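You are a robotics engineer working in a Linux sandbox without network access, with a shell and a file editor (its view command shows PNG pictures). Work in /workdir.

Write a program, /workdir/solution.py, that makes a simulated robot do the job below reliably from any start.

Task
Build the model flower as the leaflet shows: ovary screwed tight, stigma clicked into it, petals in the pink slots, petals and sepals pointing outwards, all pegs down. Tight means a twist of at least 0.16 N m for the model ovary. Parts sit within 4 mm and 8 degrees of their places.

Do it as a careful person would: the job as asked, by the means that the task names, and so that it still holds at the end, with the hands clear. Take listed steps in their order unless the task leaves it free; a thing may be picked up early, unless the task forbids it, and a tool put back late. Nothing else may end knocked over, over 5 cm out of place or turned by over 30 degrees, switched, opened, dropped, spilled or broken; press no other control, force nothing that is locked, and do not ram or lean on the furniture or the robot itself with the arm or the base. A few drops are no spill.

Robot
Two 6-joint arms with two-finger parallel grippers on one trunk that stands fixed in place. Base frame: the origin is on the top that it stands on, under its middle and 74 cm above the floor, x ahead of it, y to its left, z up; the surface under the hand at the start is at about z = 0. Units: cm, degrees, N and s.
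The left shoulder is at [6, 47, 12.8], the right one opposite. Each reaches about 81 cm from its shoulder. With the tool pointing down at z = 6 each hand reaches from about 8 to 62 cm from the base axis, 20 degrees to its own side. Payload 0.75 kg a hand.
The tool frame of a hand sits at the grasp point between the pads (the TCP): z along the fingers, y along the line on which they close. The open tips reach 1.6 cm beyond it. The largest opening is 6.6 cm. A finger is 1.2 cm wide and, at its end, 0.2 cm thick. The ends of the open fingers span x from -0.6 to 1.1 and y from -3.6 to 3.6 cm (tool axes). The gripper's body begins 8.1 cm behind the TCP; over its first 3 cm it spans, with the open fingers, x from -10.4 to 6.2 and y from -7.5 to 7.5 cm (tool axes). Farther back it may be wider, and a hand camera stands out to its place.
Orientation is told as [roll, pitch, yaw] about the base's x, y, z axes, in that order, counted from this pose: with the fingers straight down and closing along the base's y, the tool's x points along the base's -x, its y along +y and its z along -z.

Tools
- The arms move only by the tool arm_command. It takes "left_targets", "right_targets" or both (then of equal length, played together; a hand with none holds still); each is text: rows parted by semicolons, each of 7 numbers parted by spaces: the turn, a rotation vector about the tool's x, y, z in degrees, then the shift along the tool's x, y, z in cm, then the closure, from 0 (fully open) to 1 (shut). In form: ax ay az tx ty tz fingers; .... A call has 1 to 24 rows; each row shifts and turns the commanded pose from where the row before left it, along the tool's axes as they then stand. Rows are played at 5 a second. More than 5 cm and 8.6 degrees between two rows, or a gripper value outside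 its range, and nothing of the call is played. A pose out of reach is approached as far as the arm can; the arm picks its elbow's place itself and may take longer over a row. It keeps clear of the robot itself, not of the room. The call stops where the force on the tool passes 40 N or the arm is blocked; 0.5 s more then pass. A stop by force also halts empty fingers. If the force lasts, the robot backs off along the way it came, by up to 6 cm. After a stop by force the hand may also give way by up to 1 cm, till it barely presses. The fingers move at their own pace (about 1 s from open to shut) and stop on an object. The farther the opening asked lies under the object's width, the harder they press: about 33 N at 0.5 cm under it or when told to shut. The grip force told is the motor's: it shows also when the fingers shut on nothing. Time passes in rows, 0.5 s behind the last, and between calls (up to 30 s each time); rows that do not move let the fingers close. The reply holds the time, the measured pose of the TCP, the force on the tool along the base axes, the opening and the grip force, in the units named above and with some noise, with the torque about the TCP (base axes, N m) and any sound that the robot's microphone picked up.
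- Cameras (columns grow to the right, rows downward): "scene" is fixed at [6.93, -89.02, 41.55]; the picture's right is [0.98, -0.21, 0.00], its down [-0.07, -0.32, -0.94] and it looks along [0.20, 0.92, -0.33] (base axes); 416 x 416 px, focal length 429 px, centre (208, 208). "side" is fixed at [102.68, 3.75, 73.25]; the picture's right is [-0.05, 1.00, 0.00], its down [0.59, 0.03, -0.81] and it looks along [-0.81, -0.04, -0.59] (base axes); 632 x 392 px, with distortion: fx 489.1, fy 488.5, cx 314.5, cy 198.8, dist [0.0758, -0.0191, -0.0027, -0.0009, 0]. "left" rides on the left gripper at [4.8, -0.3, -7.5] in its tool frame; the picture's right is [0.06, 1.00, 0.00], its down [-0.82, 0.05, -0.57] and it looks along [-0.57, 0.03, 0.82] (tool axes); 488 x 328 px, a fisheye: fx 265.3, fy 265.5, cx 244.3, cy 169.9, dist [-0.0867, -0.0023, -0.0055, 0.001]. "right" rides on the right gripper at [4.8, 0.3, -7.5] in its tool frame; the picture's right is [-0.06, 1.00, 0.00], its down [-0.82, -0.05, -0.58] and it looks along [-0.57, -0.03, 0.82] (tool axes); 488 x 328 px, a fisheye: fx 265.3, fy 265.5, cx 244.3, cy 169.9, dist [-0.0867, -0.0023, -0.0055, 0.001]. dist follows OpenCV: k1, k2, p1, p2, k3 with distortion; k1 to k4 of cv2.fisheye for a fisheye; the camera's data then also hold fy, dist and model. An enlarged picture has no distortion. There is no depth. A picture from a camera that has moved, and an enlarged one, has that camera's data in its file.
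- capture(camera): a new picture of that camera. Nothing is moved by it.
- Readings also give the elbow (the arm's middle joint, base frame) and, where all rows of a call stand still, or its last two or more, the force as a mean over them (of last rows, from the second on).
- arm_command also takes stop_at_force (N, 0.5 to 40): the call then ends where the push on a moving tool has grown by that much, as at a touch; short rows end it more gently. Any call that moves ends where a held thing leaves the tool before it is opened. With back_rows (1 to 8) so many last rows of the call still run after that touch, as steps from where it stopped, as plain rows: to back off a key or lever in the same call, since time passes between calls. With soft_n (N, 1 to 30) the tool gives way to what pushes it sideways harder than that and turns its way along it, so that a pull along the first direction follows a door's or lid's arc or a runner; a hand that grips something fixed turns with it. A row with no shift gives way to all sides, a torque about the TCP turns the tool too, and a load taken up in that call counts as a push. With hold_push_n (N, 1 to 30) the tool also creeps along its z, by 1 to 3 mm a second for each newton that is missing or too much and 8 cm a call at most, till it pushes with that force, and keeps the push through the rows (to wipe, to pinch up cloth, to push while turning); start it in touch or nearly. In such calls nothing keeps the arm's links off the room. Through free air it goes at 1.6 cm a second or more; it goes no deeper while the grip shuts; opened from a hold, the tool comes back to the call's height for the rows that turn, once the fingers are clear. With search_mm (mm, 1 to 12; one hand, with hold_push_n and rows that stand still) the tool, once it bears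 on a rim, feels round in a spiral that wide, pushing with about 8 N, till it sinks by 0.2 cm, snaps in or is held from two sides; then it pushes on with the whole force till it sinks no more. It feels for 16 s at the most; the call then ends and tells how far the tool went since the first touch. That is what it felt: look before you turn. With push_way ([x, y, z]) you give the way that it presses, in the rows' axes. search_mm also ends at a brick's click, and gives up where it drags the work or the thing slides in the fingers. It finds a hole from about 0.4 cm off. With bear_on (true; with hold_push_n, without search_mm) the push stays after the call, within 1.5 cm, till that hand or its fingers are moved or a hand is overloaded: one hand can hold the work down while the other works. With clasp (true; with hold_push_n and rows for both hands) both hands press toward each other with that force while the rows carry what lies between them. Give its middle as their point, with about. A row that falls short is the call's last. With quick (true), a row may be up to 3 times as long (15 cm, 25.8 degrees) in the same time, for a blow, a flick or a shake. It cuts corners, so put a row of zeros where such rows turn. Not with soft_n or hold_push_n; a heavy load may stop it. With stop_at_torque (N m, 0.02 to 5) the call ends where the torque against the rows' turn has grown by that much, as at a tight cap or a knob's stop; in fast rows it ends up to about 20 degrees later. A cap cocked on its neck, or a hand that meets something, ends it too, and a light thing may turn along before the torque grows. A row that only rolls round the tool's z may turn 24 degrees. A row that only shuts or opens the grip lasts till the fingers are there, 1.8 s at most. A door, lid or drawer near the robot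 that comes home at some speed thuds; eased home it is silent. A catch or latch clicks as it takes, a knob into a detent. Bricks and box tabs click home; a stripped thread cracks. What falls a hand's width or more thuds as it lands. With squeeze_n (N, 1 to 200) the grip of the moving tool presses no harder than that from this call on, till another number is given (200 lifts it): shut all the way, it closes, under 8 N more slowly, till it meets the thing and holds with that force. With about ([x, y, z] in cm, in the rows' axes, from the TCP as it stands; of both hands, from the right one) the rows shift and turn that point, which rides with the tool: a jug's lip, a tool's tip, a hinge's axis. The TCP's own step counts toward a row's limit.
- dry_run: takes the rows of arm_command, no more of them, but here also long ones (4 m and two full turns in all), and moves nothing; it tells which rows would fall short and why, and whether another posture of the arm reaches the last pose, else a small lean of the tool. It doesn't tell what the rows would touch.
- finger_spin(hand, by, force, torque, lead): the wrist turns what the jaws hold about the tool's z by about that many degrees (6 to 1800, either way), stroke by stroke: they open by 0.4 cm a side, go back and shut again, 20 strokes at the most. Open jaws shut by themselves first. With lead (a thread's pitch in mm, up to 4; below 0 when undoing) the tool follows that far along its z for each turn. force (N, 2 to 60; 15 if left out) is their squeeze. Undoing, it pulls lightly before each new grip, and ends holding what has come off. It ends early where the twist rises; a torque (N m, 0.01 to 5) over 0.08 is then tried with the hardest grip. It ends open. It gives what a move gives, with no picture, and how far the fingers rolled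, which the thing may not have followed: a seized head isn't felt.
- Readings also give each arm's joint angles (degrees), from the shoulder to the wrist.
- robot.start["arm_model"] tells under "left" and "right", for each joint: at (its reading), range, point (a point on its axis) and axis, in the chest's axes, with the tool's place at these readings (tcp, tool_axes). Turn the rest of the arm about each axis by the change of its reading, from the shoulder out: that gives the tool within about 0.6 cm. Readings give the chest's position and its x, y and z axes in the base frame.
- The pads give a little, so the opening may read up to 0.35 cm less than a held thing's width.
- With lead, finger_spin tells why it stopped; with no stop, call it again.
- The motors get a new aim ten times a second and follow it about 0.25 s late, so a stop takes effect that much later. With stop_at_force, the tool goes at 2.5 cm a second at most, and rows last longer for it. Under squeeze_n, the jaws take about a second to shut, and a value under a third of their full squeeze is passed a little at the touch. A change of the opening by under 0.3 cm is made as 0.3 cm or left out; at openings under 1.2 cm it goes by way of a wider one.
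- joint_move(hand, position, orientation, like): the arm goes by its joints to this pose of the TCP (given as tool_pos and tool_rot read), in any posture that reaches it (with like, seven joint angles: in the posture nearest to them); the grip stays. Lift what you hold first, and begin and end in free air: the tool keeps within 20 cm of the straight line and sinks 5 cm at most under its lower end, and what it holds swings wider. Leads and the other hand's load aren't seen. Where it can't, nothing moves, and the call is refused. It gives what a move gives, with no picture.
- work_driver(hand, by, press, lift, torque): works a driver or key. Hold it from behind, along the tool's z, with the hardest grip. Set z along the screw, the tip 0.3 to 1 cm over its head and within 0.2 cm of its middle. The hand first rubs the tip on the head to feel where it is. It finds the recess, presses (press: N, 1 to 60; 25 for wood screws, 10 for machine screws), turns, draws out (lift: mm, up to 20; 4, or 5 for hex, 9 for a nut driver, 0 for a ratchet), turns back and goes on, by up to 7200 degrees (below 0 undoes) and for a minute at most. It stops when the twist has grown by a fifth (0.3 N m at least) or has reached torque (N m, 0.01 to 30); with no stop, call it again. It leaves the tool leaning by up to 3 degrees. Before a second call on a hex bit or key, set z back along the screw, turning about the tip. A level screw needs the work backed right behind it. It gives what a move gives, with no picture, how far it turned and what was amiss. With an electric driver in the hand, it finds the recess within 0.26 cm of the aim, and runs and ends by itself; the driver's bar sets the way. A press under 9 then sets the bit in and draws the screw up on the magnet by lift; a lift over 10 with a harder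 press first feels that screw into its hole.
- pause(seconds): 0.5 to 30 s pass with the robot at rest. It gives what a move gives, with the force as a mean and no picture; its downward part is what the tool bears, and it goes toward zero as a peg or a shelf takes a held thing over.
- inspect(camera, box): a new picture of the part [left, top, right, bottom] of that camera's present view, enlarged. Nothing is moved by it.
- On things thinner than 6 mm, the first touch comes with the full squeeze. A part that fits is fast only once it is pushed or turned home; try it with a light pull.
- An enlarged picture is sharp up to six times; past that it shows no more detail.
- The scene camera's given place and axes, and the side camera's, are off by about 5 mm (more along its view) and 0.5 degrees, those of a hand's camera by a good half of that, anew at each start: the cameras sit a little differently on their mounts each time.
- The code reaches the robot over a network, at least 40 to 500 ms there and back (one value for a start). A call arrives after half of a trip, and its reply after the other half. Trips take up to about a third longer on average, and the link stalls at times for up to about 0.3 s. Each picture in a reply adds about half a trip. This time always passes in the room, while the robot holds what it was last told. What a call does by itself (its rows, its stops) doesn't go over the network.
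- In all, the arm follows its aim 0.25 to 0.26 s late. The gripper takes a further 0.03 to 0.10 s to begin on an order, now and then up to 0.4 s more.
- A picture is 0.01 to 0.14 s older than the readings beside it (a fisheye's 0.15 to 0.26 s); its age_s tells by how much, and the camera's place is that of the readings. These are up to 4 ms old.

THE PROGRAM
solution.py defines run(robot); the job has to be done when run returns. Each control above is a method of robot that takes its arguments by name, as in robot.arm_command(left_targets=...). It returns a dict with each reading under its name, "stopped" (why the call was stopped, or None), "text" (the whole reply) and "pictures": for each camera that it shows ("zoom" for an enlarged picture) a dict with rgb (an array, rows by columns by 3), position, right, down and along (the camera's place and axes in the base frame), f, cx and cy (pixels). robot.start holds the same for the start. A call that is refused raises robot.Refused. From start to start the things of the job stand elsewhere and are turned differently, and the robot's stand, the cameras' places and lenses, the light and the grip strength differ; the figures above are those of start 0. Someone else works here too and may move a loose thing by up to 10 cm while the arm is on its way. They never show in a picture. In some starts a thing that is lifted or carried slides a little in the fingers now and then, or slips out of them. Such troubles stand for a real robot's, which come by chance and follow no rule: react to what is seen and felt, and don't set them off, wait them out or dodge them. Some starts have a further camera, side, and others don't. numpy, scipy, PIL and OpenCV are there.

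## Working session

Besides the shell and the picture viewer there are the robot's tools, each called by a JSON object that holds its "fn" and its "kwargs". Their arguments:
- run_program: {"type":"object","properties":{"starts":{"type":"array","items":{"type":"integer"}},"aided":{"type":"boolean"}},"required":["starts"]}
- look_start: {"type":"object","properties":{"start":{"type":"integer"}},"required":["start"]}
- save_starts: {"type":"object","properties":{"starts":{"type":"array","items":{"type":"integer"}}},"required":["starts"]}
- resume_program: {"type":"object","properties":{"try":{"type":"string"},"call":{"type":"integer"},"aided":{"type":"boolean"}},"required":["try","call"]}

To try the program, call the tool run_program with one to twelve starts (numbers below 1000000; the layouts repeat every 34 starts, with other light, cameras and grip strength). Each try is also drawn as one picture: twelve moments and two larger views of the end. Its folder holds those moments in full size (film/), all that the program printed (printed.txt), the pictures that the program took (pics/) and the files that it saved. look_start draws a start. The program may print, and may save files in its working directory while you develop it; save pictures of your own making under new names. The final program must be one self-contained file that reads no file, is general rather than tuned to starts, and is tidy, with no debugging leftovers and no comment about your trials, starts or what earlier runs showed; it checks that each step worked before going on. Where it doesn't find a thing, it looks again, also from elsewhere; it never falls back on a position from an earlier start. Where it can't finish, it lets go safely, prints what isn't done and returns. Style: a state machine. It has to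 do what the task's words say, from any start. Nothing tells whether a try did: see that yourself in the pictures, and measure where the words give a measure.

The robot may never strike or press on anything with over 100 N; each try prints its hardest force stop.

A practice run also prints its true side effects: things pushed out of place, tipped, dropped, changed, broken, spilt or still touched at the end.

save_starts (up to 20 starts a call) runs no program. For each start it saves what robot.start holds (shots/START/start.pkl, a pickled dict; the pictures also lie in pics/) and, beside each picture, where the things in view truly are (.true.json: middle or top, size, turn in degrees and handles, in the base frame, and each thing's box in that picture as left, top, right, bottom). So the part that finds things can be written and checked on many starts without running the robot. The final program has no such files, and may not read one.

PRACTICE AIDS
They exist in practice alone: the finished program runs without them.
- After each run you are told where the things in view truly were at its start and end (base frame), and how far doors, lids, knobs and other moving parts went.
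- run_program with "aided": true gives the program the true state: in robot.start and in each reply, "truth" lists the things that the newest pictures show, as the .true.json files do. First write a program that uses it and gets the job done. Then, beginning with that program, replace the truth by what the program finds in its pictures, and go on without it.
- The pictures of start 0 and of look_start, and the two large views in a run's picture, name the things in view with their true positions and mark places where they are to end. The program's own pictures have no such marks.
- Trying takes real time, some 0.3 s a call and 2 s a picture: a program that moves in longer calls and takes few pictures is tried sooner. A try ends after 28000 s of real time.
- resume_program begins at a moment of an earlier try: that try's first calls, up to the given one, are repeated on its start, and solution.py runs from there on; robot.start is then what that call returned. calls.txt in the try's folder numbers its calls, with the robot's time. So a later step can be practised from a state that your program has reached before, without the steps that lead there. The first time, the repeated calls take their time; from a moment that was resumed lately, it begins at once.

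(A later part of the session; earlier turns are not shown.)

```bash
cd /workdir && cat src/g_plan.py
```

```text
# ---------------------------------------------------------------- planning

NEVER, RELAY = 1e3, 4.0
STANDOFF = shift([0, 0, -5.0])
HAND_CORNERS = np.array([box_rings(x0, x1, -y, y, z0, z1) for x0, x1, y, z0, z1 in HAND_BOXES]).reshape(-1, 3)


class Move:
    """A pose of a hand's tool, the grasp that goes with it, and what it costs."""

    def __init__(self, cost=NEVER, arm=None, grasp=None, tool=None):
        self.cost, self.arm, self.grasp, self.tool = cost, arm, grasp, tool

    def plus(self, cost):
        return Move(self.cost + cost, self.arm, self.grasp, self.tool)


def by_cost(option):
    return option.cost


def strain(arm, T):
    """Cost of holding the tool at a pose, by its slant and by the arm's posture."""
    if T[2, 2] > -0.42 or abs(T[2, 1]) > 0.8 or (HAND_CORNERS @ T[2, :3]).min() + T[2, 3] < 0.9:
        return NEVER
    q = arm.solve(T)
    if q is None:
        return NEVER
    return ((angle_between(T[:3, 2], -EZ) / 55) ** 2 + (max(0, 44 - q[2]) / 16) ** 2 + (max(0, 32 - q[4]) / 14) ** 2
            + (max(0, q[2] - 148) / 10) ** 2 + (max(0, abs(q[3]) - 50) / 50) ** 2
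            + (max(0, abs(q[5]) - 150) / 30) ** 2)


def tightness(room, least=0.1):
    """Cost of working with this much room."""
    return NEVER if room < least else 3 * (max(0, 0.7 - room) / 0.6) ** 2 + 6 * (room < 0.1)


def moves_at(kind, T, holds, slanted=False):
    """The moves that take these holds on a part at this pose, the easiest first and obstacles aside.

    A round part that lies is taken from straight above, or with slanted also from its sides.
    """
    spins = kind.spins if slanted or abs(T[2, 2]) > 0.9 else kind.spins[::12]
    moves = [Move(hold.cost, hold.arm, hold.grasp, T @ spin @ hold.grasp.tool) for hold in holds for spin in spins]
    moves = [move.plus(strain(move.arm, move.tool) + slanted * 2 * move.tool[2, 1] ** 2) for move in moves]
    return sorted((move for move in moves if move.cost < NEVER), key=by_cost)


def cheapest(moves, hindrance):
    """The best of some sorted moves; their hindrance is slow to reckon and is left out where it can't matter."""
    best = Move()
    for move in moves[:30]:
        if move.cost >= best.cost - 0.1:
            break
        best = min(best, move.plus(hindrance(move)), key=by_cost)
    return best


def plan_reach(room, moves):
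    """The best of some moves that take a part from the table or lay it there."""
    def hindrance(move):
        tool, grasp = move.tool, move.grasp
        if move.arm.solve(tool @ STANDOFF) is None or move.arm.solve(shift(3 * EZ) @ tool) is None:
            return NEVER
        return tightness(room.for_hand((tool, grasp.width + 2 * SLACK), (shift(1.5 * EZ) @ tool, grasp.width),
                                       (tool @ STANDOFF, grasp.wide)), -0.3)

    return cheapest(moves, hindrance)


def blindness(kind, move, stand):
    """Cost of aiming with little of the disc in view, past the fingers and the part that they hold."""
    grasp, mount = move.grasp, move.arm.mount
    body = np.vstack([apply(inv(grasp.tool), kind.cloud), FINE_HAND.at(grasp.width)])
    marks = apply(inv(shift(2 * EZ) @ move.tool @ mount) @ stand, MARKS.vertices[::3])
    clear = cKDTree(unit(apply(inv(mount), body)), balanced_tree=False).query(unit(marks))[0] > 0.06
    share = np.mean(clear & (np.abs(marks[:, :2]).max(1) < 0.7 * marks[:, 2]))
    return NEVER if share < 0.04 else max(0, 0.15 / share - 0.7)


def plan_seat(room, kind, seat, arm, grasp):
    """The best move that puts a part into a seat with this hand and grasp."""
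    place, camera = room.scene.stand @ seat, grasp.tool @ arm.mount
    sight = apply(inv(camera), kind.foot)
    if angle_between(grasp.tool[:3, 2], -EZ) > 62 or abs(sight[1]) > 0.62 * sight[2]:
        return Move()
    end_on = max(0, 16 - angle_between(camera[:3, 3] - kind.foot, EZ)) / 6

    def hindrance(move):
        hover = shift((kind.depth + 1.2) * EZ) @ move.tool
        if arm.solve(hover) is None or within_reach(arm, shift(7 * EZ) @ move.tool) is None:
            return NEVER
        ray = np.linspace(place[:3, 3], apply(hover, arm.mount[:3, 3]), 24)[2:]
        stages = (move.tool, grasp.width + RELEASE), (move.tool, grasp.width), (shift(1.5 * EZ) @ move.tool, grasp.width)
        return (1.5 * (room.parts(ray).min() < 0.45) + blindness(kind, move, room.scene.stand)
                + tightness(room.for_hand(*stages)))

    return cheapest(moves_at(kind, place, [Move(end_on ** 2, arm, grasp)]), hindrance)


def plan_stroke(arms, centre):
    """An arm and its joint angles, 3 degrees apart, along a long clockwise turn round a point, with the least lean."""
    for lean, arm in itertools.product((0, 10, 16, 22, 28, 34), arms):
        runs = [[]]
        for yaw in range(720, 0, -3):
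            q = arm.solve(pose(rot_z(yaw) @ rot_y(-lean) @ FINGERS_DOWN, centre) @ shift(-PAD[2] * EZ))
            if q is None or runs[-1] and np.abs(q - runs[-1][-1]).max() > 20:
                runs.append([])
            if q is not None:
                runs[-1].append(q)
        path = max(runs, key=len)[1:-1]
        if len(path) > 28:
            return arm, path
    raise Stopped("out of reach")


def lying(kind, R, place=(0, 0, 0)):
    """The pose of a part that lies on the table at this place, turned in this way."""
    cloud = kind.cloud @ R.T
    return kind.tidy(pose(R, place - cloud.mean(0) * [1, 1, 0] - cloud[:, 2].min() * EZ))


def on_bare_table(kind, T, grasp):
    """Cost of a grasp on a part that lies at this pose with nothing near it."""
    costs = [NEVER]
    for tool in (T @ spin @ grasp.tool for spin in kind.spins[::12]):
        if tool[2, 2] < -0.55 and abs(tool[2, 1]) < 0.5:
            heights = apply(tool, FINE_HAND.at(grasp.width + 2 * SLACK))[:, 2] + GRAZE
            costs.append((angle_between(tool[:3, 2], -EZ) / 55) ** 2 + tightness((heights - FINE_HAND.pads).min()))
    return min(costs)


def free_places(room, radius):
    """Free places on the table, well apart from each other; roomy ones and those between the arms come first."""
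    places = grid(np.arange(8, 47, 2.0), np.arange(-32, 33, 2.0), [0.0]).reshape(-1, 3)
    ring = np.array([r * heading(angle) + 3 * EZ for r in (radius / 2, radius) for angle in range(0, 360, 30)])
    places = places[room.around((places[:, None] + ring).reshape(-1, 3), 3).reshape(len(places), -1).min(1) > 2.4]
    chosen = []
    for place in places[np.argsort(0.3 * np.abs(places[:, 1]) - room.around(places + 11 * EZ, 9))]:
        if all(np.linalg.norm(place - other) > 6.5 for other in chosen):
            chosen.append(place)
    return chosen[:10]


class Plan:
    """Which part to take by which move, and where to: into a seat, or to a spot on the table."""

    def __init__(self, cost=NEVER, part=None, pick=None, seat=None, spot=None):
        self.cost, self.part, self.pick, self.seat, self.spot = cost, part, pick, seat, spot
        self.place = None  # the part's pose in its seat, with the turn that suits the hand


class Planner:
    """Chooses the next thing to do with the loose parts of one kind."""

    def __init__(self, scene, kind):
        self.scene, self.kind, self.room = scene, kind, Room(scene)
        self.seats, self.known = scene.free_seats(kind), {}
        self.holds = [Move(grasp.cost, arm, grasp) for arm in scene.arms for grasp in kind.grasps]

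    def seat_costs(self, hold):
        key = hold.arm, hold.grasp
            self.known[key] = [plan_seat(self.room, self.kind, seat, *key).cost for seat in self.seats]

    def picks(self, part):
        """The ways to take a part, the best first."""
        room = Room(self.scene, part)
        lifts = np.vstack([apply(shift(rise * EZ) @ part.pose, self.kind.coarse) for rise in (1, 2, 3.5)])
        burden = 3 * (room.parts(lifts).min() < 0.25)
        found = [plan_reach(room, moves_at(self.kind, part.pose, [hold.plus(burden + part.bad_luck(hold))], True))
                 for hold in self.holds]
        return sorted((move for move in found if move.cost < NEVER), key=by_cost)

    def choose(self):
        """Pairs the parts with the seats. Hard seats and parts near the stand come first, as the flower grows."""
        picks = {part: self.picks(part) for part in self.scene.loose if part.kind is self.kind}
        plans = [[min((Plan(pick.cost + self.seat_costs(pick)[k], part, pick, seat) for pick in options),
                      key=by_cost, default=Plan()) for k, seat in enumerate(self.seats)]
                 for part, options in picks.items()]
        pairs = [plans[i][k] for i, k in zip(*linear_sum_assignment([[min(p.cost, 9) for p in row] for row in plans]))]
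        easy = [plan for plan in pairs if plan.cost < 7]
        if easy:
            return max(easy, key=lambda plan: plan.cost - 1.3 * plan.pick.cost
                       + max(0, 24 - np.linalg.norm((plan.part.centre - self.scene.stand[:3, 3])[:2])))
        prospects = self.prospects()
        best = min(pairs + [self.relay(part, options[:16], prospects) for part, options in picks.items()], key=by_cost)
        return best if best.cost < NEVER else None

    def prospects(self):
        """For each rest of a part, the holds that can take it from there, at the cost of all that then remains."""
        kind, holds = self.kind, self.holds
        rests = [lying(kind, R) for R in Looks.turns(kind.rests[:5], [0])]
        ease = np.array([[on_bare_table(kind, T, hold.grasp) for hold in holds] for T in rests])
        remaining = seating = np.array([min(self.seat_costs(hold)) for hold in holds])
        for _ in range(3):
            from_rest = (ease + remaining + [hold.cost for hold in holds]).min(1, keepdims=True)
            remaining = np.minimum(seating, RELAY + (ease + from_rest).min(0))
        return [sorted((hold.plus(later) for hold, now, later in zip(holds, row, remaining) if now + later < NEVER),
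                       key=by_cost)[:14] for row in ease]

    def relay(self, part, picks, prospects):
        """The best way to lay a part down so that it is nearer to being fitted."""
        kind, room = self.kind, Room(self.scene, part)
        places, options = free_places(room, kind.shape.radius), []
        for up, onward in zip(kind.rests, prospects):
            holds = [pick for pick in picks if on_bare_table(kind, lying(kind, Looks.turns([up], [0])[0]), pick.grasp) < NEVER]
            for R in Looks.turns([up], [0] if kind.is_round and abs(up[2]) > 0.9 else range(0, 360, 30)):
                for spot in (lying(kind, R, place) for place in places):
                    lay = moves_at(kind, spot, holds[:6])
                    take = moves_at(kind, spot, onward) if lay else []
                    if take:
                        options.append((lay[0].cost + take[0].cost, spot, lay, take))
        best = Plan()
        for least, spot, lay, take in sorted(options, key=lambda option: option[0])[:60]:
            if RELAY + least >= best.cost - 0.3:
                break
            move = plan_reach(room, lay)
            if move.cost < NEVER:
                pick = next(pick for pick in picks if (pick.arm, pick.grasp) == (move.arm, move.grasp))
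                best = min(best, Plan(RELAY + move.cost + plan_reach(room, take).cost, part, pick, spot=spot), key=by_cost)
        return best
```

```bash
cd /workdir && cat src/e_arm.py src/f_scene.py
```

```text
# ---------------------------------------------------------------- the arms

MOUNTS = {"left": twist([4.755, -0.285, -7.52, -28.08, -26.445, 83.65]),
          "right": twist([4.755, 0.285, -7.52, -26.865, -28.53, 90.22])}


class Stopped(Exception):
    """A move ended before its last row."""


class Arm:
    """One arm, moved by its joints. Poses and angles are the true ones, as far as the calibration knows them."""

    JITTER = np.array([0.09, 0.2, 0.28, 0.13, 0.25, 0.12])  # degrees by which a joint's small move may miss
    STIFFNESS = np.array([3.3, 3.3, 3.6, 1.2, 1.2, 1.0])  # N m a degree

    def __init__(self, robot, hand):
        self.robot, self.hand = robot, hand
        self.side = 1 if hand == "left" else -1
        self.chain = Chain(hand, robot.start)
        self.lens, self.mount, self.cast = robot.start["pictures"][hand], MOUNTS[hand], np.zeros(2)
        self.offsets = np.zeros(6)
        self.lags = {way: np.zeros(6) for way in (-1, 0, 1)}
        self.closure, self.sure, self.heard = 0.0, False, ""
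        self.note(robot.start)
        self.aim = self.read
        self.cast = self.view(straightened(self.lens)).mat_cast()

    # What the arm reads

    def note(self, reply):
        turned = Rotation.from_euler("xyz", reply[self.hand + "_tool_rot"], degrees=True).as_matrix()
        self.read = self.chain.inverse(pose(turned @ FINGERS_DOWN, reply[self.hand + "_tool_pos"]))
        angles = np.delete(reply[self.hand + "_joint angles"], 2)
        if self.read is None or np.abs(self.read - angles).max() > 2:
            self.read = angles
        self.opening, self.reply = reply[self.hand + "_gripper_width"], reply
        self.heard += str(reply.get("heard") or "")

    @property
    def joints(self):
        return self.read + self.offsets

    @property
    def tool(self):
        return self.chain.forward(self.joints)

    @property
    def torque(self):
        """The twist about the tool's z that the wrist puts out, its own friction included."""
        return -float(self.tool[:3, 2] @ self.reply[self.hand + "_torque"])

    def solve(self, T):
        """Joint angles for this pose of the tool, or None where they would be near a limit or a dead point."""
        q = self.chain.inverse(T)
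        if q is None:
            return None
        read, (low, high) = q - self.offsets, self.chain.limits.T
        easy = 26 < q[2] < 165 and read[2] > 22 and abs(q[3]) < 115 and min(q[4], read[4]) > 14
        return q if easy and (read > low + 3).all() and (read < high - 3).all() else None

    # Pictures

    def view(self, picture):
        return View(picture, self.tool @ self.mount, self.cast, fingers_at(self.tool, self.opening))

    def look(self):
        return self.view(straightened(self.robot.capture(camera=self.hand)["pictures"][self.hand]))

    def zoom(self, points, pad=1.0):
        """An enlarged view that holds these points and a pad of some centimetres round them."""
        local = apply(inv(self.tool @ self.mount), points)
        local[:, 2] = np.maximum(local[:, 2], 1.0)
        px = cv2.fisheye.projectPoints(local[:, None], np.zeros(3), np.zeros(3), lens_matrix(self.lens),
                                       np.array(self.lens["dist"]))[0][:, 0]
        pad = pad * self.lens["f"] / np.linalg.norm(local, axis=1).min()
        rows, columns = self.lens["rgb"].shape[:2]
        frame_low, frame_high = np.array([(columns - rows) / 2 - 20, 0]), np.array([(columns + rows) / 2 + 20, rows])
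        low = np.clip(px.min(0) - pad, frame_low, frame_high - 80)
        high = np.clip(px.max(0) + pad, low + 80, frame_high)
        box = [int(v) for v in (*low, *high)]
        return self.view(self.robot.inspect(camera=self.hand, box=box)["pictures"]["zoom"])

    # Moves

    def aim_for(self, q, ways):
        """The aim at which joints that move in these ways (-1, 0, 1) come to rest at q, against weight and friction."""
        elbow, wrist, _ = self.chain.links(q)
        sag = 0.02 * sum(np.linalg.norm((p - self.chain.shoulder)[:2]) for p in (elbow, wrist))
        friction = np.array([0.28, 0.3 + 0.35 * sag, 0.45, 0.15, 0.15, 0.25])
        learnt = np.array([self.lags[way][k] for k, way in enumerate(ways)])
        return q - self.offsets - np.array([0, sag, 0.5, 0, 0, 0]) + ways * friction - learnt

    def learn(self, q, ways):
        for k, (way, miss) in enumerate(zip(ways, np.clip(self.joints - q, -0.8, 0.8))):
            if way:
                self.lags[way][k] += 0.35 * miss
                self.lags[-way][k] += 0.1 * miss
        self.lags = {way: np.clip(lag, -1.2, 1.2) for way, lag in self.lags.items()}
        self.lags[0] = (self.lags[1] + self.lags[-1]) / 2

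    def play(self, aims, **options):
        """Sends joint aims as rows; an aim that is too far for one row takes several."""
        longest, fine = np.array([4.4, 7.6]) * (3 if options.get("quick") else 1), [self.aim]
        for aim in aims:
            count = int((gap(self.chain.forward(fine[-1]), self.chain.forward(aim)) / longest).max()) + 1
            fine += [*np.linspace(fine[-1], aim, count + 1)[1:]]
        for k in range(0, len(fine) - 1, 24):
            poses = [self.chain.forward(q) for q in fine[k:k + 25]]
            moves = [untwist(inv(a) @ b) for a, b in zip(poses, poses[1:])]
            rows = ";".join(" ".join(f"{v:.5f}" for v in (*move[3:], *move[:3], self.closure)) for move in moves)
            self.note(self.robot.arm_command(**{self.hand + "_targets": rows}, **options))
            self.aim = fine[k + len(moves)]
            if self.reply["stopped"] or "out of reach" in self.reply["text"]:
                self.lose_aim()
                raise Stopped(self.reply["stopped"] or "out of reach")

    def lose_aim(self):
        self.aim, self.sure = self.aim_for(self.joints, np.zeros(6, int)), False

    def regain_aim(self):
        """Makes the commanded pose known again; the hand must be in free air."""
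        if not self.sure:
            self.lose_aim()
            T = self.chain.forward(self.aim)
            angles = Rotation.from_matrix(T[:3, :3] @ FINGERS_DOWN).as_euler("xyz", degrees=True)
            self.note(self.robot.joint_move(hand=self.hand, position=T[:3, 3].tolist(), orientation=angles.tolist(),
                                            like=np.insert(self.aim, 2, 0).tolist()))
            self.sure = True

    def follow(self, path, pace=9.0, free=True, settle=2, **options):
        """Goes through these joint angles at up to pace cm a row, starting and ending gently."""
        corners = [self.joints, *path]
        fine = np.vstack([np.linspace(a, b, 12, endpoint=False) for a, b in zip(corners, corners[1:])] + [path[-1]])
        poses = [self.chain.forward(q) for q in fine]
        moves = np.array([gap(a, b) for a, b in zip(poses, poses[1:])]) / [1, 2]
        effort = np.cumsum([0, *np.maximum(moves.max(1), np.abs(np.diff(fine, axis=0)).max(1) / 2.2) / pace + 1e-6])
        for count in itertools.count(1):
            steps = np.minimum(1, np.minimum(np.arange(count) + 1, count - np.arange(count) - 0.4) / 2.2)
            if steps.sum() >= effort[-1]:
                break
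        marks = np.cumsum(steps) * effort[-1] / steps.sum()
        ways, last, aims = np.zeros(6, int), self.joints, []
        for q in np.column_stack([np.interp(marks, effort, column) for column in fine.T]):
            moved = np.abs(q - last) > 0.12
            ways, last = np.where(moved, np.sign(q - last), ways).astype(int), np.where(moved, q, last)
            aims.append(self.aim_for(q, ways))
        self.play(aims + aims[-1:] * settle, quick=pace > 3.5, **options)
        if free:
            self.learn(path[-1], ways)

    def line(self, T, pace=3.0, free=True):
        """Moves the tool straight to this pose."""
        path = [self.chain.inverse(blend(self.tool, T, t)) for t in np.linspace(0, 1, 5)[1:]]
        if any(q is None for q in path):
            raise Stopped("out of reach")
        self.follow(path, pace, free)

    def trim(self, T, point, bounds, tries=6):
        """Nudges the fewest joints until a point of the tool is where it would be at T.

        bounds holds the errors that may remain: sideways and upward in cm, and in degrees.
        """
        weights = 1 / np.repeat(bounds, (2, 1, 3))
        for attempt in range(tries + 1):
            q = self.joints
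            error = self.miss(q, T, point) * weights
            if max(np.linalg.norm(error[:2]), abs(error[2]), np.linalg.norm(error[3:])) < 1:
                return True
            if attempt == tries:
                return False
            J = np.column_stack([error - self.miss(q + 0.01 * e, T, point) * weights for e in np.eye(6)]) / 0.01
            options = []
            for chosen in list(itertools.product((0, 1), repeat=6))[1:]:
                A = J * chosen
                change = np.linalg.lstsq(A, error, rcond=1e-6)[0] * chosen
                options.append((((error - A @ change) ** 2).sum() + ((A * self.JITTER) ** 2).sum(), change))
            change = min(options, key=lambda option: option[0])[1]
            change *= min(1, 5 / np.abs(change).max())
            ways = np.sign(change).astype(int)
            aim = self.aim_for(q + change, ways)
            count = int(np.abs(change).max() / 2) + 1
            self.play([self.aim + (aim - self.aim) * (k + 1) / count for k in range(count)])
            self.learn(q + change, ways)

    def lower(self, distance, pace=0.5):
        """Moves the hand down by so many cm, or up, by turning the shoulder alone."""
        ways = np.eye(6, dtype=int)[1] * (1 if distance > 0 else -1)
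        degrees = math.degrees(abs(distance) / np.linalg.norm((self.tool[:3, 3] - self.chain.shoulder)[:2]))
        aim = self.aim.copy()
        aim[1] = self.aim_for(self.joints + degrees * ways, ways)[1]
        self.play([*np.linspace(self.aim, aim, int(abs(aim[1] - self.aim[1]) / pace) + 2)[1:], aim])

    def push(self, newtons):
        """Bears down by that much more, by shifting each joint's aim as far as the joint would give way."""
        rises = [self.chain.forward(self.joints + 0.01 * e)[2, 3] - self.tool[2, 3] for e in np.eye(6)]
        self.play([self.aim - newtons * np.array(rises) / 100 / math.radians(0.01) / self.STIFFNESS] * 2)

    def relax(self):
        """Stops bearing on whatever the hand touches."""
        self.play([*np.linspace(self.aim, self.aim_for(self.joints, np.zeros(6, int)), 4)[1:]], quick=True)

    def miss(self, q, T, point):
        here = self.chain.forward(q)
        return np.concatenate([apply(T, point) - apply(here, point), rotvec(T[:3, :3] @ here[:3, :3].T)])

    def set_opening(self, opening):
        """The fingers go to this opening with the next move."""
        self.closure = float(np.clip(1 - opening / 6.6, 0, 1))

    def grip(self, opening, **options):
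        self.set_opening(opening)
        self.play([self.aim], **options)


def calibrate(arms, sightings):
    """Sets the arms' joint offsets and camera mounts from sightings of the disc.

    A sighting holds an arm, its readings, and the disc's pose in its camera's axes.
    Gives the disc's pose and the misfit of the sightings, which is about 1 if they agree.
    """
    spreads = np.array([1.2, 0.5, 0.5, 3.5, 3.5, 3.5, 0.25, 0.25, 0.25, 0.3, 0.3, 0.3])
    arm, read, seen = sightings[0]
    first = arm.chain.forward(read + arm.offsets) @ arm.mount @ seen

    def disc(x):
        return pose(rot_z(azimuth(first[:3, 0]) + x[2]), [first[0, 3] + x[0], first[1, 3] + x[1], DISC_LEVEL])

    def residuals(x):
        errors = dict(zip(arms, x[3:].reshape(-1, 12)))
        found = [error / spreads for error in errors.values()]
        for arm, read, seen in sightings:
            T = arm.chain.forward(read + errors[arm][:6]) @ MOUNTS[arm.hand] @ twist(errors[arm][6:]) @ seen
            found.append(untwist(inv(disc(x)) @ nearest_spoke(T, disc(x))) / np.repeat((0.05, 0.2), 3))
        return np.concatenate(found)

    result = least_squares(residuals, np.zeros(3 + 12 * len(arms)))
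    for arm, error in zip(arms, result.x[3:].reshape(-1, 12)):
        arm.offsets, arm.mount = error[:6], MOUNTS[arm.hand] @ twist(error[6:])
    return disc(result.x), math.sqrt(2 * result.cost / (6 * len(sightings)))


def nearest_spoke(T, like):
    """The disc looks the same every fifth of a turn; this is the one of its poses that is nearest to another."""
    return min((T @ spoke for spoke in SPOKES), key=lambda option: gap(option, like)[1])


# ---------------------------------------------------------------- kinds of parts and ways to hold them

PAD = np.array([0.35, 0, 1.2])
SLACK, RELEASE = 0.55, 0.35  # room between each finger and a part on the way to it, and on letting go
GRAZE = 0.25  # the tips may come this much nearer to what lies under them than to other things


class Grasp:
    """The tool's pose in a part's axes, and the width of the part between the fingers."""

    def __init__(self, tool, width, cost=0.0):
        self.tool, self.width, self.cost = tool, width, cost
        self.wide = min(6.6, width + 3.2)

    def fits(self, cloud):
        """Whether the fingers can shut without meeting another piece of the part."""
        x, y, z = apply(inv(self.tool), cloud).T
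        x0, x1, inner, outer = (np.interp(z, FINGER[:, 0], column) for column in FINGER.T[1:])
        beside = np.abs(y) - self.width / 2
        return not ((z < TIP[2] + 0.1) & (x > x0 - 0.1) & (x < x1 + 0.1)
                    & (beside > inner + 0.08) & (beside < outer + SLACK + 0.1)).any()


class Kind:
    """One kind of part.

    holds: rows of azimuths, leans toward the camera's side, point of contact, width and cost of its grasps.
    rests: directions of the part that point up when it lies still, the handiest first.
    depth: how far it sinks into its seat. squeeze: the hardest grip that it gets, in N.
    Round parts are the same at any turn about their axis.
    """

    def __init__(self, name, shape, tints, grain, seats, depth, holds, rests, squeeze=200, is_round=False):
        self.name, self.shape, self.seats, self.depth, self.is_round = name, shape, seats, depth, is_round
        self.rests, self.squeeze = unit(rests), squeeze
        self.looks = Looks([shape], tints, [EZ, *rests], range(0, 360, 15), grain)
        self.cloud, self.coarse = shape.cloud(0.25), shape.cloud(0.9)
        self.foot = shape.vertices[:, 2].min() * EZ
        self.spins = [turn([0, 0, angle]) for angle in (range(0, 360, 15) if is_round else [0])]
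        grasps = [Grasp(pose(rot_z(around) @ rot_y(-lean) @ FINGERS_DOWN, contact) @ shift(-PAD), width,
                        cost + min(1, (lean / 70) ** 2))
                  for arounds, leans, contact, width, cost in holds for around in arounds for lean in leans]
        self.grasps = [grasp for grasp in grasps if grasp.fits(self.cloud)]

    def tidy(self, T):
        """Turns a round part about its axis so that its x axis points up, or ahead if it stands."""
        return frame(T[:3, 2], EZ if abs(T[2, 2]) < 0.9 else EX, T[:3, 3]) if self.is_round else T

    def apart(self, A, B):
        """Distance and angle between two poses of a part."""
        distance = np.linalg.norm(apply(A, self.shape.centre) - apply(B, self.shape.centre))
        return np.array([distance, angle_between(A[:3, 2], B[:3, 2]) if self.is_round else gap(A, B)[1]])

    def sits(self, T, seat):
        """Whether a part at this pose is in that seat. The ovary stands higher until it is screwed down."""
        distance, angle = self.apart(T, seat)
        return distance < (0.7 if self.name == "ovary" else 0.42) and angle < 7.5


LEANS = range(-50, 61, 10)
ASIDE = (-105, -90, -75, 75, 90, 105)
UNDER = range(120, 241, 20)
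KINDS = {kind.name: kind for kind in [
    Kind("ovary", OVARY, ["lime"], 0.35, [np.eye(4)], 1.3,
         [([0], [*LEANS, *ASIDE, -135, -120, 120, 135, 180], (0, 0, 1.3), 3.6, 0)],
         [EZ, EX, -EZ], is_round=True),
    Kind("sepal", SEPAL, ["leaf"], 0.35, SEPAL_SEATS, 1.35,
         [([0, 180], LEANS, (-0.1, 0, 1.05), 1.4, 0), ([90, 270], LEANS, (0, 0, 1.35), 1.6, 0.5),
          ([0, 180], [*ASIDE, *UNDER], (-0.1, 0, 0.6), 1.4, 0), ([90, 270], [*ASIDE, *UNDER], (0, 0, -0.85), 1.0, 0),
          ([90, 270], ASIDE, (0, 0, 1.6), 1.6, 1)],
         [(-0.336, 0, 0.942), (0.247, 0.969, 0), (0.247, -0.969, 0), EX, (-0.207, 0, -0.978),
          (0.169, 0.932, 0.32), (0.169, -0.932, 0.32)]),
    Kind("petal", PETAL, ["pink"], 0.55, PETAL_SEATS, 1.35,
         [([0, 180], LEANS, (-0.2, 0, 1.05), 1.4, 0), ([90, 270], LEANS, (0, 0, 1.85), 1.6, 2.5),
          ([0, 180], [*ASIDE, *UNDER], (-0.2, 0, 0.6), 1.4, 0), ([90, 270], [*ASIDE, *UNDER], (0, 0, -0.85), 1.0, 0)],
         [(-0.509, 0, 0.861), (0.426, 0.905, 0), (0.426, -0.905, 0), (0.231, 0, -0.973),
          (-0.488, 0.318, 0.813), (-0.488, -0.318, 0.813), (-0.3, 0, 0.95)], squeeze=16),
    Kind("stigma", STIGMA, ["orange", "lime"], 0.3, [shift([0, 0, 4.3])], 1.15,
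         [([0], [*LEANS, *ASIDE], (0, 0, 4.35), 1.82, 0)], [(0.999, 0, -0.04)], is_round=True),
    Kind("stamen", STAMEN, ["yellow", "cream"], 0.3, STAMEN_SEATS, 1.35,
         [([0], [*LEANS, *ASIDE], (0, 0, 6.65), 1.3, 0)], [(0.999, 0, -0.03)], is_round=True)]}
BOARD_LOOKS = Looks([BOARD], ["wood"], [EZ], range(-24, 25, 3), 0.8, level=True)


class Part:
    """A part and its pose: in the room while it is loose, in the disc's axes once it is fitted."""

    def __init__(self, kind, T):
        self.kind, self.pose, self.failures, self.moves = kind, T, [], 0

    def bad_luck(self, hold):
        """Cost of trying a hold that is like those that have failed on this part."""
        return sum(0.3 + 3 * (failed.arm is hold.arm) * math.exp(-(gap(failed.grasp.tool, hold.grasp.tool)[1] / 15) ** 2)
                   for failed in self.failures)

    @property
    def centre(self):
        return apply(self.pose, self.kind.shape.centre)


# ---------------------------------------------------------------- the scene and the room for the hand

class HandCloud:
    """Points on the hand; pads is the room that each of them wants round it."""

    def __init__(self, near, far, body):
        parts = []
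        for side in (1, -1):
            finger = Shape([([[(x1, side * yi, z), (x0, side * yi, z), (x0, side * yo, z), (x1, side * yo, z)]
                              for z, x0, x1, yi, yo in FINGER], "dark")])
            fine, coarse = finger.cloud(near), finger.cloud(far)
            parts.append((np.vstack([fine[fine[:, 2] > -1], coarse[coarse[:, 2] <= -1]]), side, 0))
        for x0, x1, y, z0, z1 in HAND_BOXES:
            parts.append((Shape([(box_rings(x0, x1, -y, y, z0, z1), "dark")]).cloud(body), 0, 0.25 * body))
        self.points = np.vstack([points for points, _, _ in parts])
        self.sides = np.concatenate([np.full(len(points), side) for points, side, _ in parts])
        self.pads = np.concatenate([pad + 0.035 * (TIP[2] - points[:, 2]) for points, _, pad in parts])

    def at(self, opening):
        return self.points + np.outer(self.sides * opening / 2, EY)


FINE_HAND, COARSE_HAND = HandCloud(0.35, 0.8, 2.4), HandCloud(1.0, 2.0, 3.6)


class Scene:
    """What is known of the things on the table."""

    def __init__(self, arms):
        self.arms, self.stand, self.leaflet = arms, None, None
        self.boards, self.loose, self.fitted = [], [], []

    def free_seats(self, kind):
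        taken = [part.pose[:3, 3] for part in self.fitted if part.kind is kind]
        return [seat for seat in kind.seats if all(np.linalg.norm(seat[:3, 3] - p) > 1 for p in taken)]

    def missing(self, kind):
        return len(kind.seats) - sum(part.kind is kind for part in self.loose + self.fitted)

    def fitted_one(self, name):
        return next((part for part in self.fitted if part.kind.name == name), None)

    def adopt(self, kind, T):
        """Notes a part that was found at this pose, as fitted if that is one of the free seats."""
        seat = next((seat for seat in self.free_seats(kind) if kind.sits(T, self.stand @ seat)), None)
        if seat is None:
            self.loose.append(Part(kind, self.settled(kind, T)))
        else:
            self.fitted.append(Part(kind, seat))

    def flower(self, without=None):
        """The fitted parts as posed shapes in the disc's axes."""
        return [(part.kind.shape, part.pose) for part in self.fitted if part is not without]

    def things(self, without=None):
        """The posed shapes that may hide something."""
        return [*((shape, self.stand) for shape in (DISC, MARKS, FOOT)), *((BOARD, T) for T in self.boards),
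                *((shape, self.stand @ T) for shape, T in self.flower(without)),
                *((part.kind.shape, part.pose) for part in self.loose if part is not without)]

    def top(self):
        """The height of the flower as it is now."""
        return DISC_LEVEL + max([1.3, *(apply(T, shape.vertices)[:, 2].max() for shape, T in self.flower())])

    def solids(self, points):
        """Distance from the table, the boards, the leaflet, the stand and the robot's bases; below 0 inside."""
        found = points[:, 2]
        boxes = [(T, (11.5, 13, BOARD_LEVEL)) for T in (T @ shift(-BOARD_LEVEL * EZ) for T in self.boards)]
        if self.leaflet is not None:
            boxes.append((self.leaflet @ LEAFLET_TILT @ shift([0.5, 0, 15]), (0.7, 21.3, 15.5)))
        for T, half in boxes:
            beyond = np.abs(apply(inv(T), points)) - half
            found = np.minimum(found, np.linalg.norm(np.maximum(beyond, 0), axis=1) + np.minimum(beyond.max(1), 0))
        drums = [(np.zeros(2), 5.6, -9, 99)]
        for arm in self.arms:
            drums += [(arm.chain.shoulder[:2], 10.7, -9, 9.0), (arm.chain.shoulder[:2], 6.5, -9, 32)]
        if self.stand is not None:
            drums += [(self.stand[:2, 3], 7.1, DISC_LEVEL - 2, DISC_LEVEL), (self.stand[:2, 3], 7.5, -9, 2.2),
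                      (self.stand[:2, 3], 1.2, -9, DISC_LEVEL)]
        for (x, y), radius, low, high in drums:
            aside = np.hypot(points[:, 0] - x, points[:, 1] - y) - radius
            above = np.abs(points[:, 2] - (low + high) / 2) - (high - low) / 2
            distance = np.hypot(np.maximum(aside, 0), np.maximum(above, 0)) + np.minimum(np.maximum(aside, above), 0)
            found = np.minimum(found, distance)
        return found

    def search(self, kind, views, without=None):
        """A search for parts that distrusts poses in which they would reach into something solid."""
        def oddness(T):
            return 0 if T[2, 2] > 0.97 else 0.3 * max(0, -self.solids(apply(T, kind.coarse)).min() - 0.5)

        return Search(kind.looks, views, self.things(without), oddness)

    def settled(self, kind, T):
        """A measured pose, moved up or down onto what the part rests on."""
        for board in self.boards:
            x, y, z = apply(inv(board), T[:3, 3])
            if abs(x) < 10.8 and abs(y) < 12.3 and abs(z) < 0.7 and T[2, 2] > 0.97:
                return kind.tidy(shift(-z * EZ) @ T)
        rises = np.arange(0, 0.71, 0.05)
        sunk = [max(0, -self.solids(apply(T, kind.cloud) + rise * EZ).min()) + 0.6 * rise for rise in rises]
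        return kind.tidy(shift(rises[np.argmin(sunk)] * EZ) @ T)


class Room:
    """The free room in a scene, leaving one part out."""

    def __init__(self, scene, without=None):
        self.scene = scene
        clouds = [apply(part.pose, part.kind.cloud) for part in scene.loose if part is not without]
        clouds += [apply(scene.stand @ part.pose, part.kind.cloud) for part in scene.fitted if part is not without]
        self.tree = cKDTree(np.vstack([[(0, 0, -9)], *clouds]), balanced_tree=False)

    def parts(self, points, limit=2.5):
        return np.minimum(self.tree.query(points, distance_upper_bound=limit)[0], limit)

    def around(self, points, limit=2.5):
        return np.minimum(self.parts(points, limit), self.scene.solids(points))

    def for_hand(self, *stages):
        """The least room round the hand at some stages, each a pose of the tool and an opening."""
        points = np.vstack([apply(tool, FINE_HAND.at(opening)) for tool, opening in stages])
        room = np.minimum(self.parts(points), self.scene.solids(points + GRAZE * EZ))
        return (room.reshape(len(stages), -1) - FINE_HAND.pads).min()

    def along(self, arm, path, load):
        """How much more room there is along a path of joint angles than is wanted; less is wanted at its ends."""
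        steps = np.vstack([np.linspace(a, b, int(np.abs(b - a)[:3].max() / 2 + np.abs(b - a).max() / 12) + 2)
                           for a, b in zip(path, path[1:])])
        body = np.vstack([COARSE_HAND.at(arm.opening), load])
        points = np.array([apply(arm.chain.forward(q), body) for q in steps])
        from_ends = np.minimum(*(np.linalg.norm(points - points[k], axis=2) for k in (0, -1)))
        room = self.around(points.reshape(-1, 3), 3.5).reshape(from_ends.shape)
        other = next(other for other in self.scene.arms if other is not arm)
        _, wrist, tool = other.chain.links(other.joints)
        for point, radius in ((wrist, 5), (apply(tool, [-2, 0, -10]), 9), (tool[:3, 3], 4)):
            room = np.minimum(room, np.linalg.norm(points - point, axis=2) - radius)
        wanted = np.minimum(3.0, 0.8 * np.minimum(room[0], room[-1]) + 0.2 * from_ends)
        return (room - wanted).min()

    def route(self, arm, goal, load=np.zeros((0, 3))):
        """Joint angles that lead to the goal, over the things in the way."""
        options = []
        for level in (0, 12, 17, 22, 26, 30, 35):
            ends = [raised(arm, q, load, level) for q in (arm.joints, goal)]
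            path = [q for q in ends if q is not None] + [goal]
            options.append((self.along(arm, [arm.joints, *path], load), path))
            if options[-1][0] >= 0:
                break
        return max(options, key=lambda option: option[0])[1]


def raised(arm, q, load, level):
    """Joint angles that lift the hand and its load to this level, or None if they are above it."""
    T = arm.chain.forward(q)
    rise = level - apply(T, np.vstack([COARSE_HAND.points, load]))[:, 2].min()
    return within_reach(arm, shift(rise * EZ) @ T) if rise > 1 else None


def within_reach(arm, T):
    """Joint angles for this pose, with the hand leaning out as far as it takes to get there."""
    outward = unit((T[:3, 3] - arm.chain.shoulder) * [1, 1, 0])
    for lean in (0, 6, 12, 20, 30, 45):
        q = arm.solve(pose(rot(lean * np.cross(outward, EZ)) @ T[:3, :3], T[:3, 3]))
        if q is not None:
            return q
    return None
```

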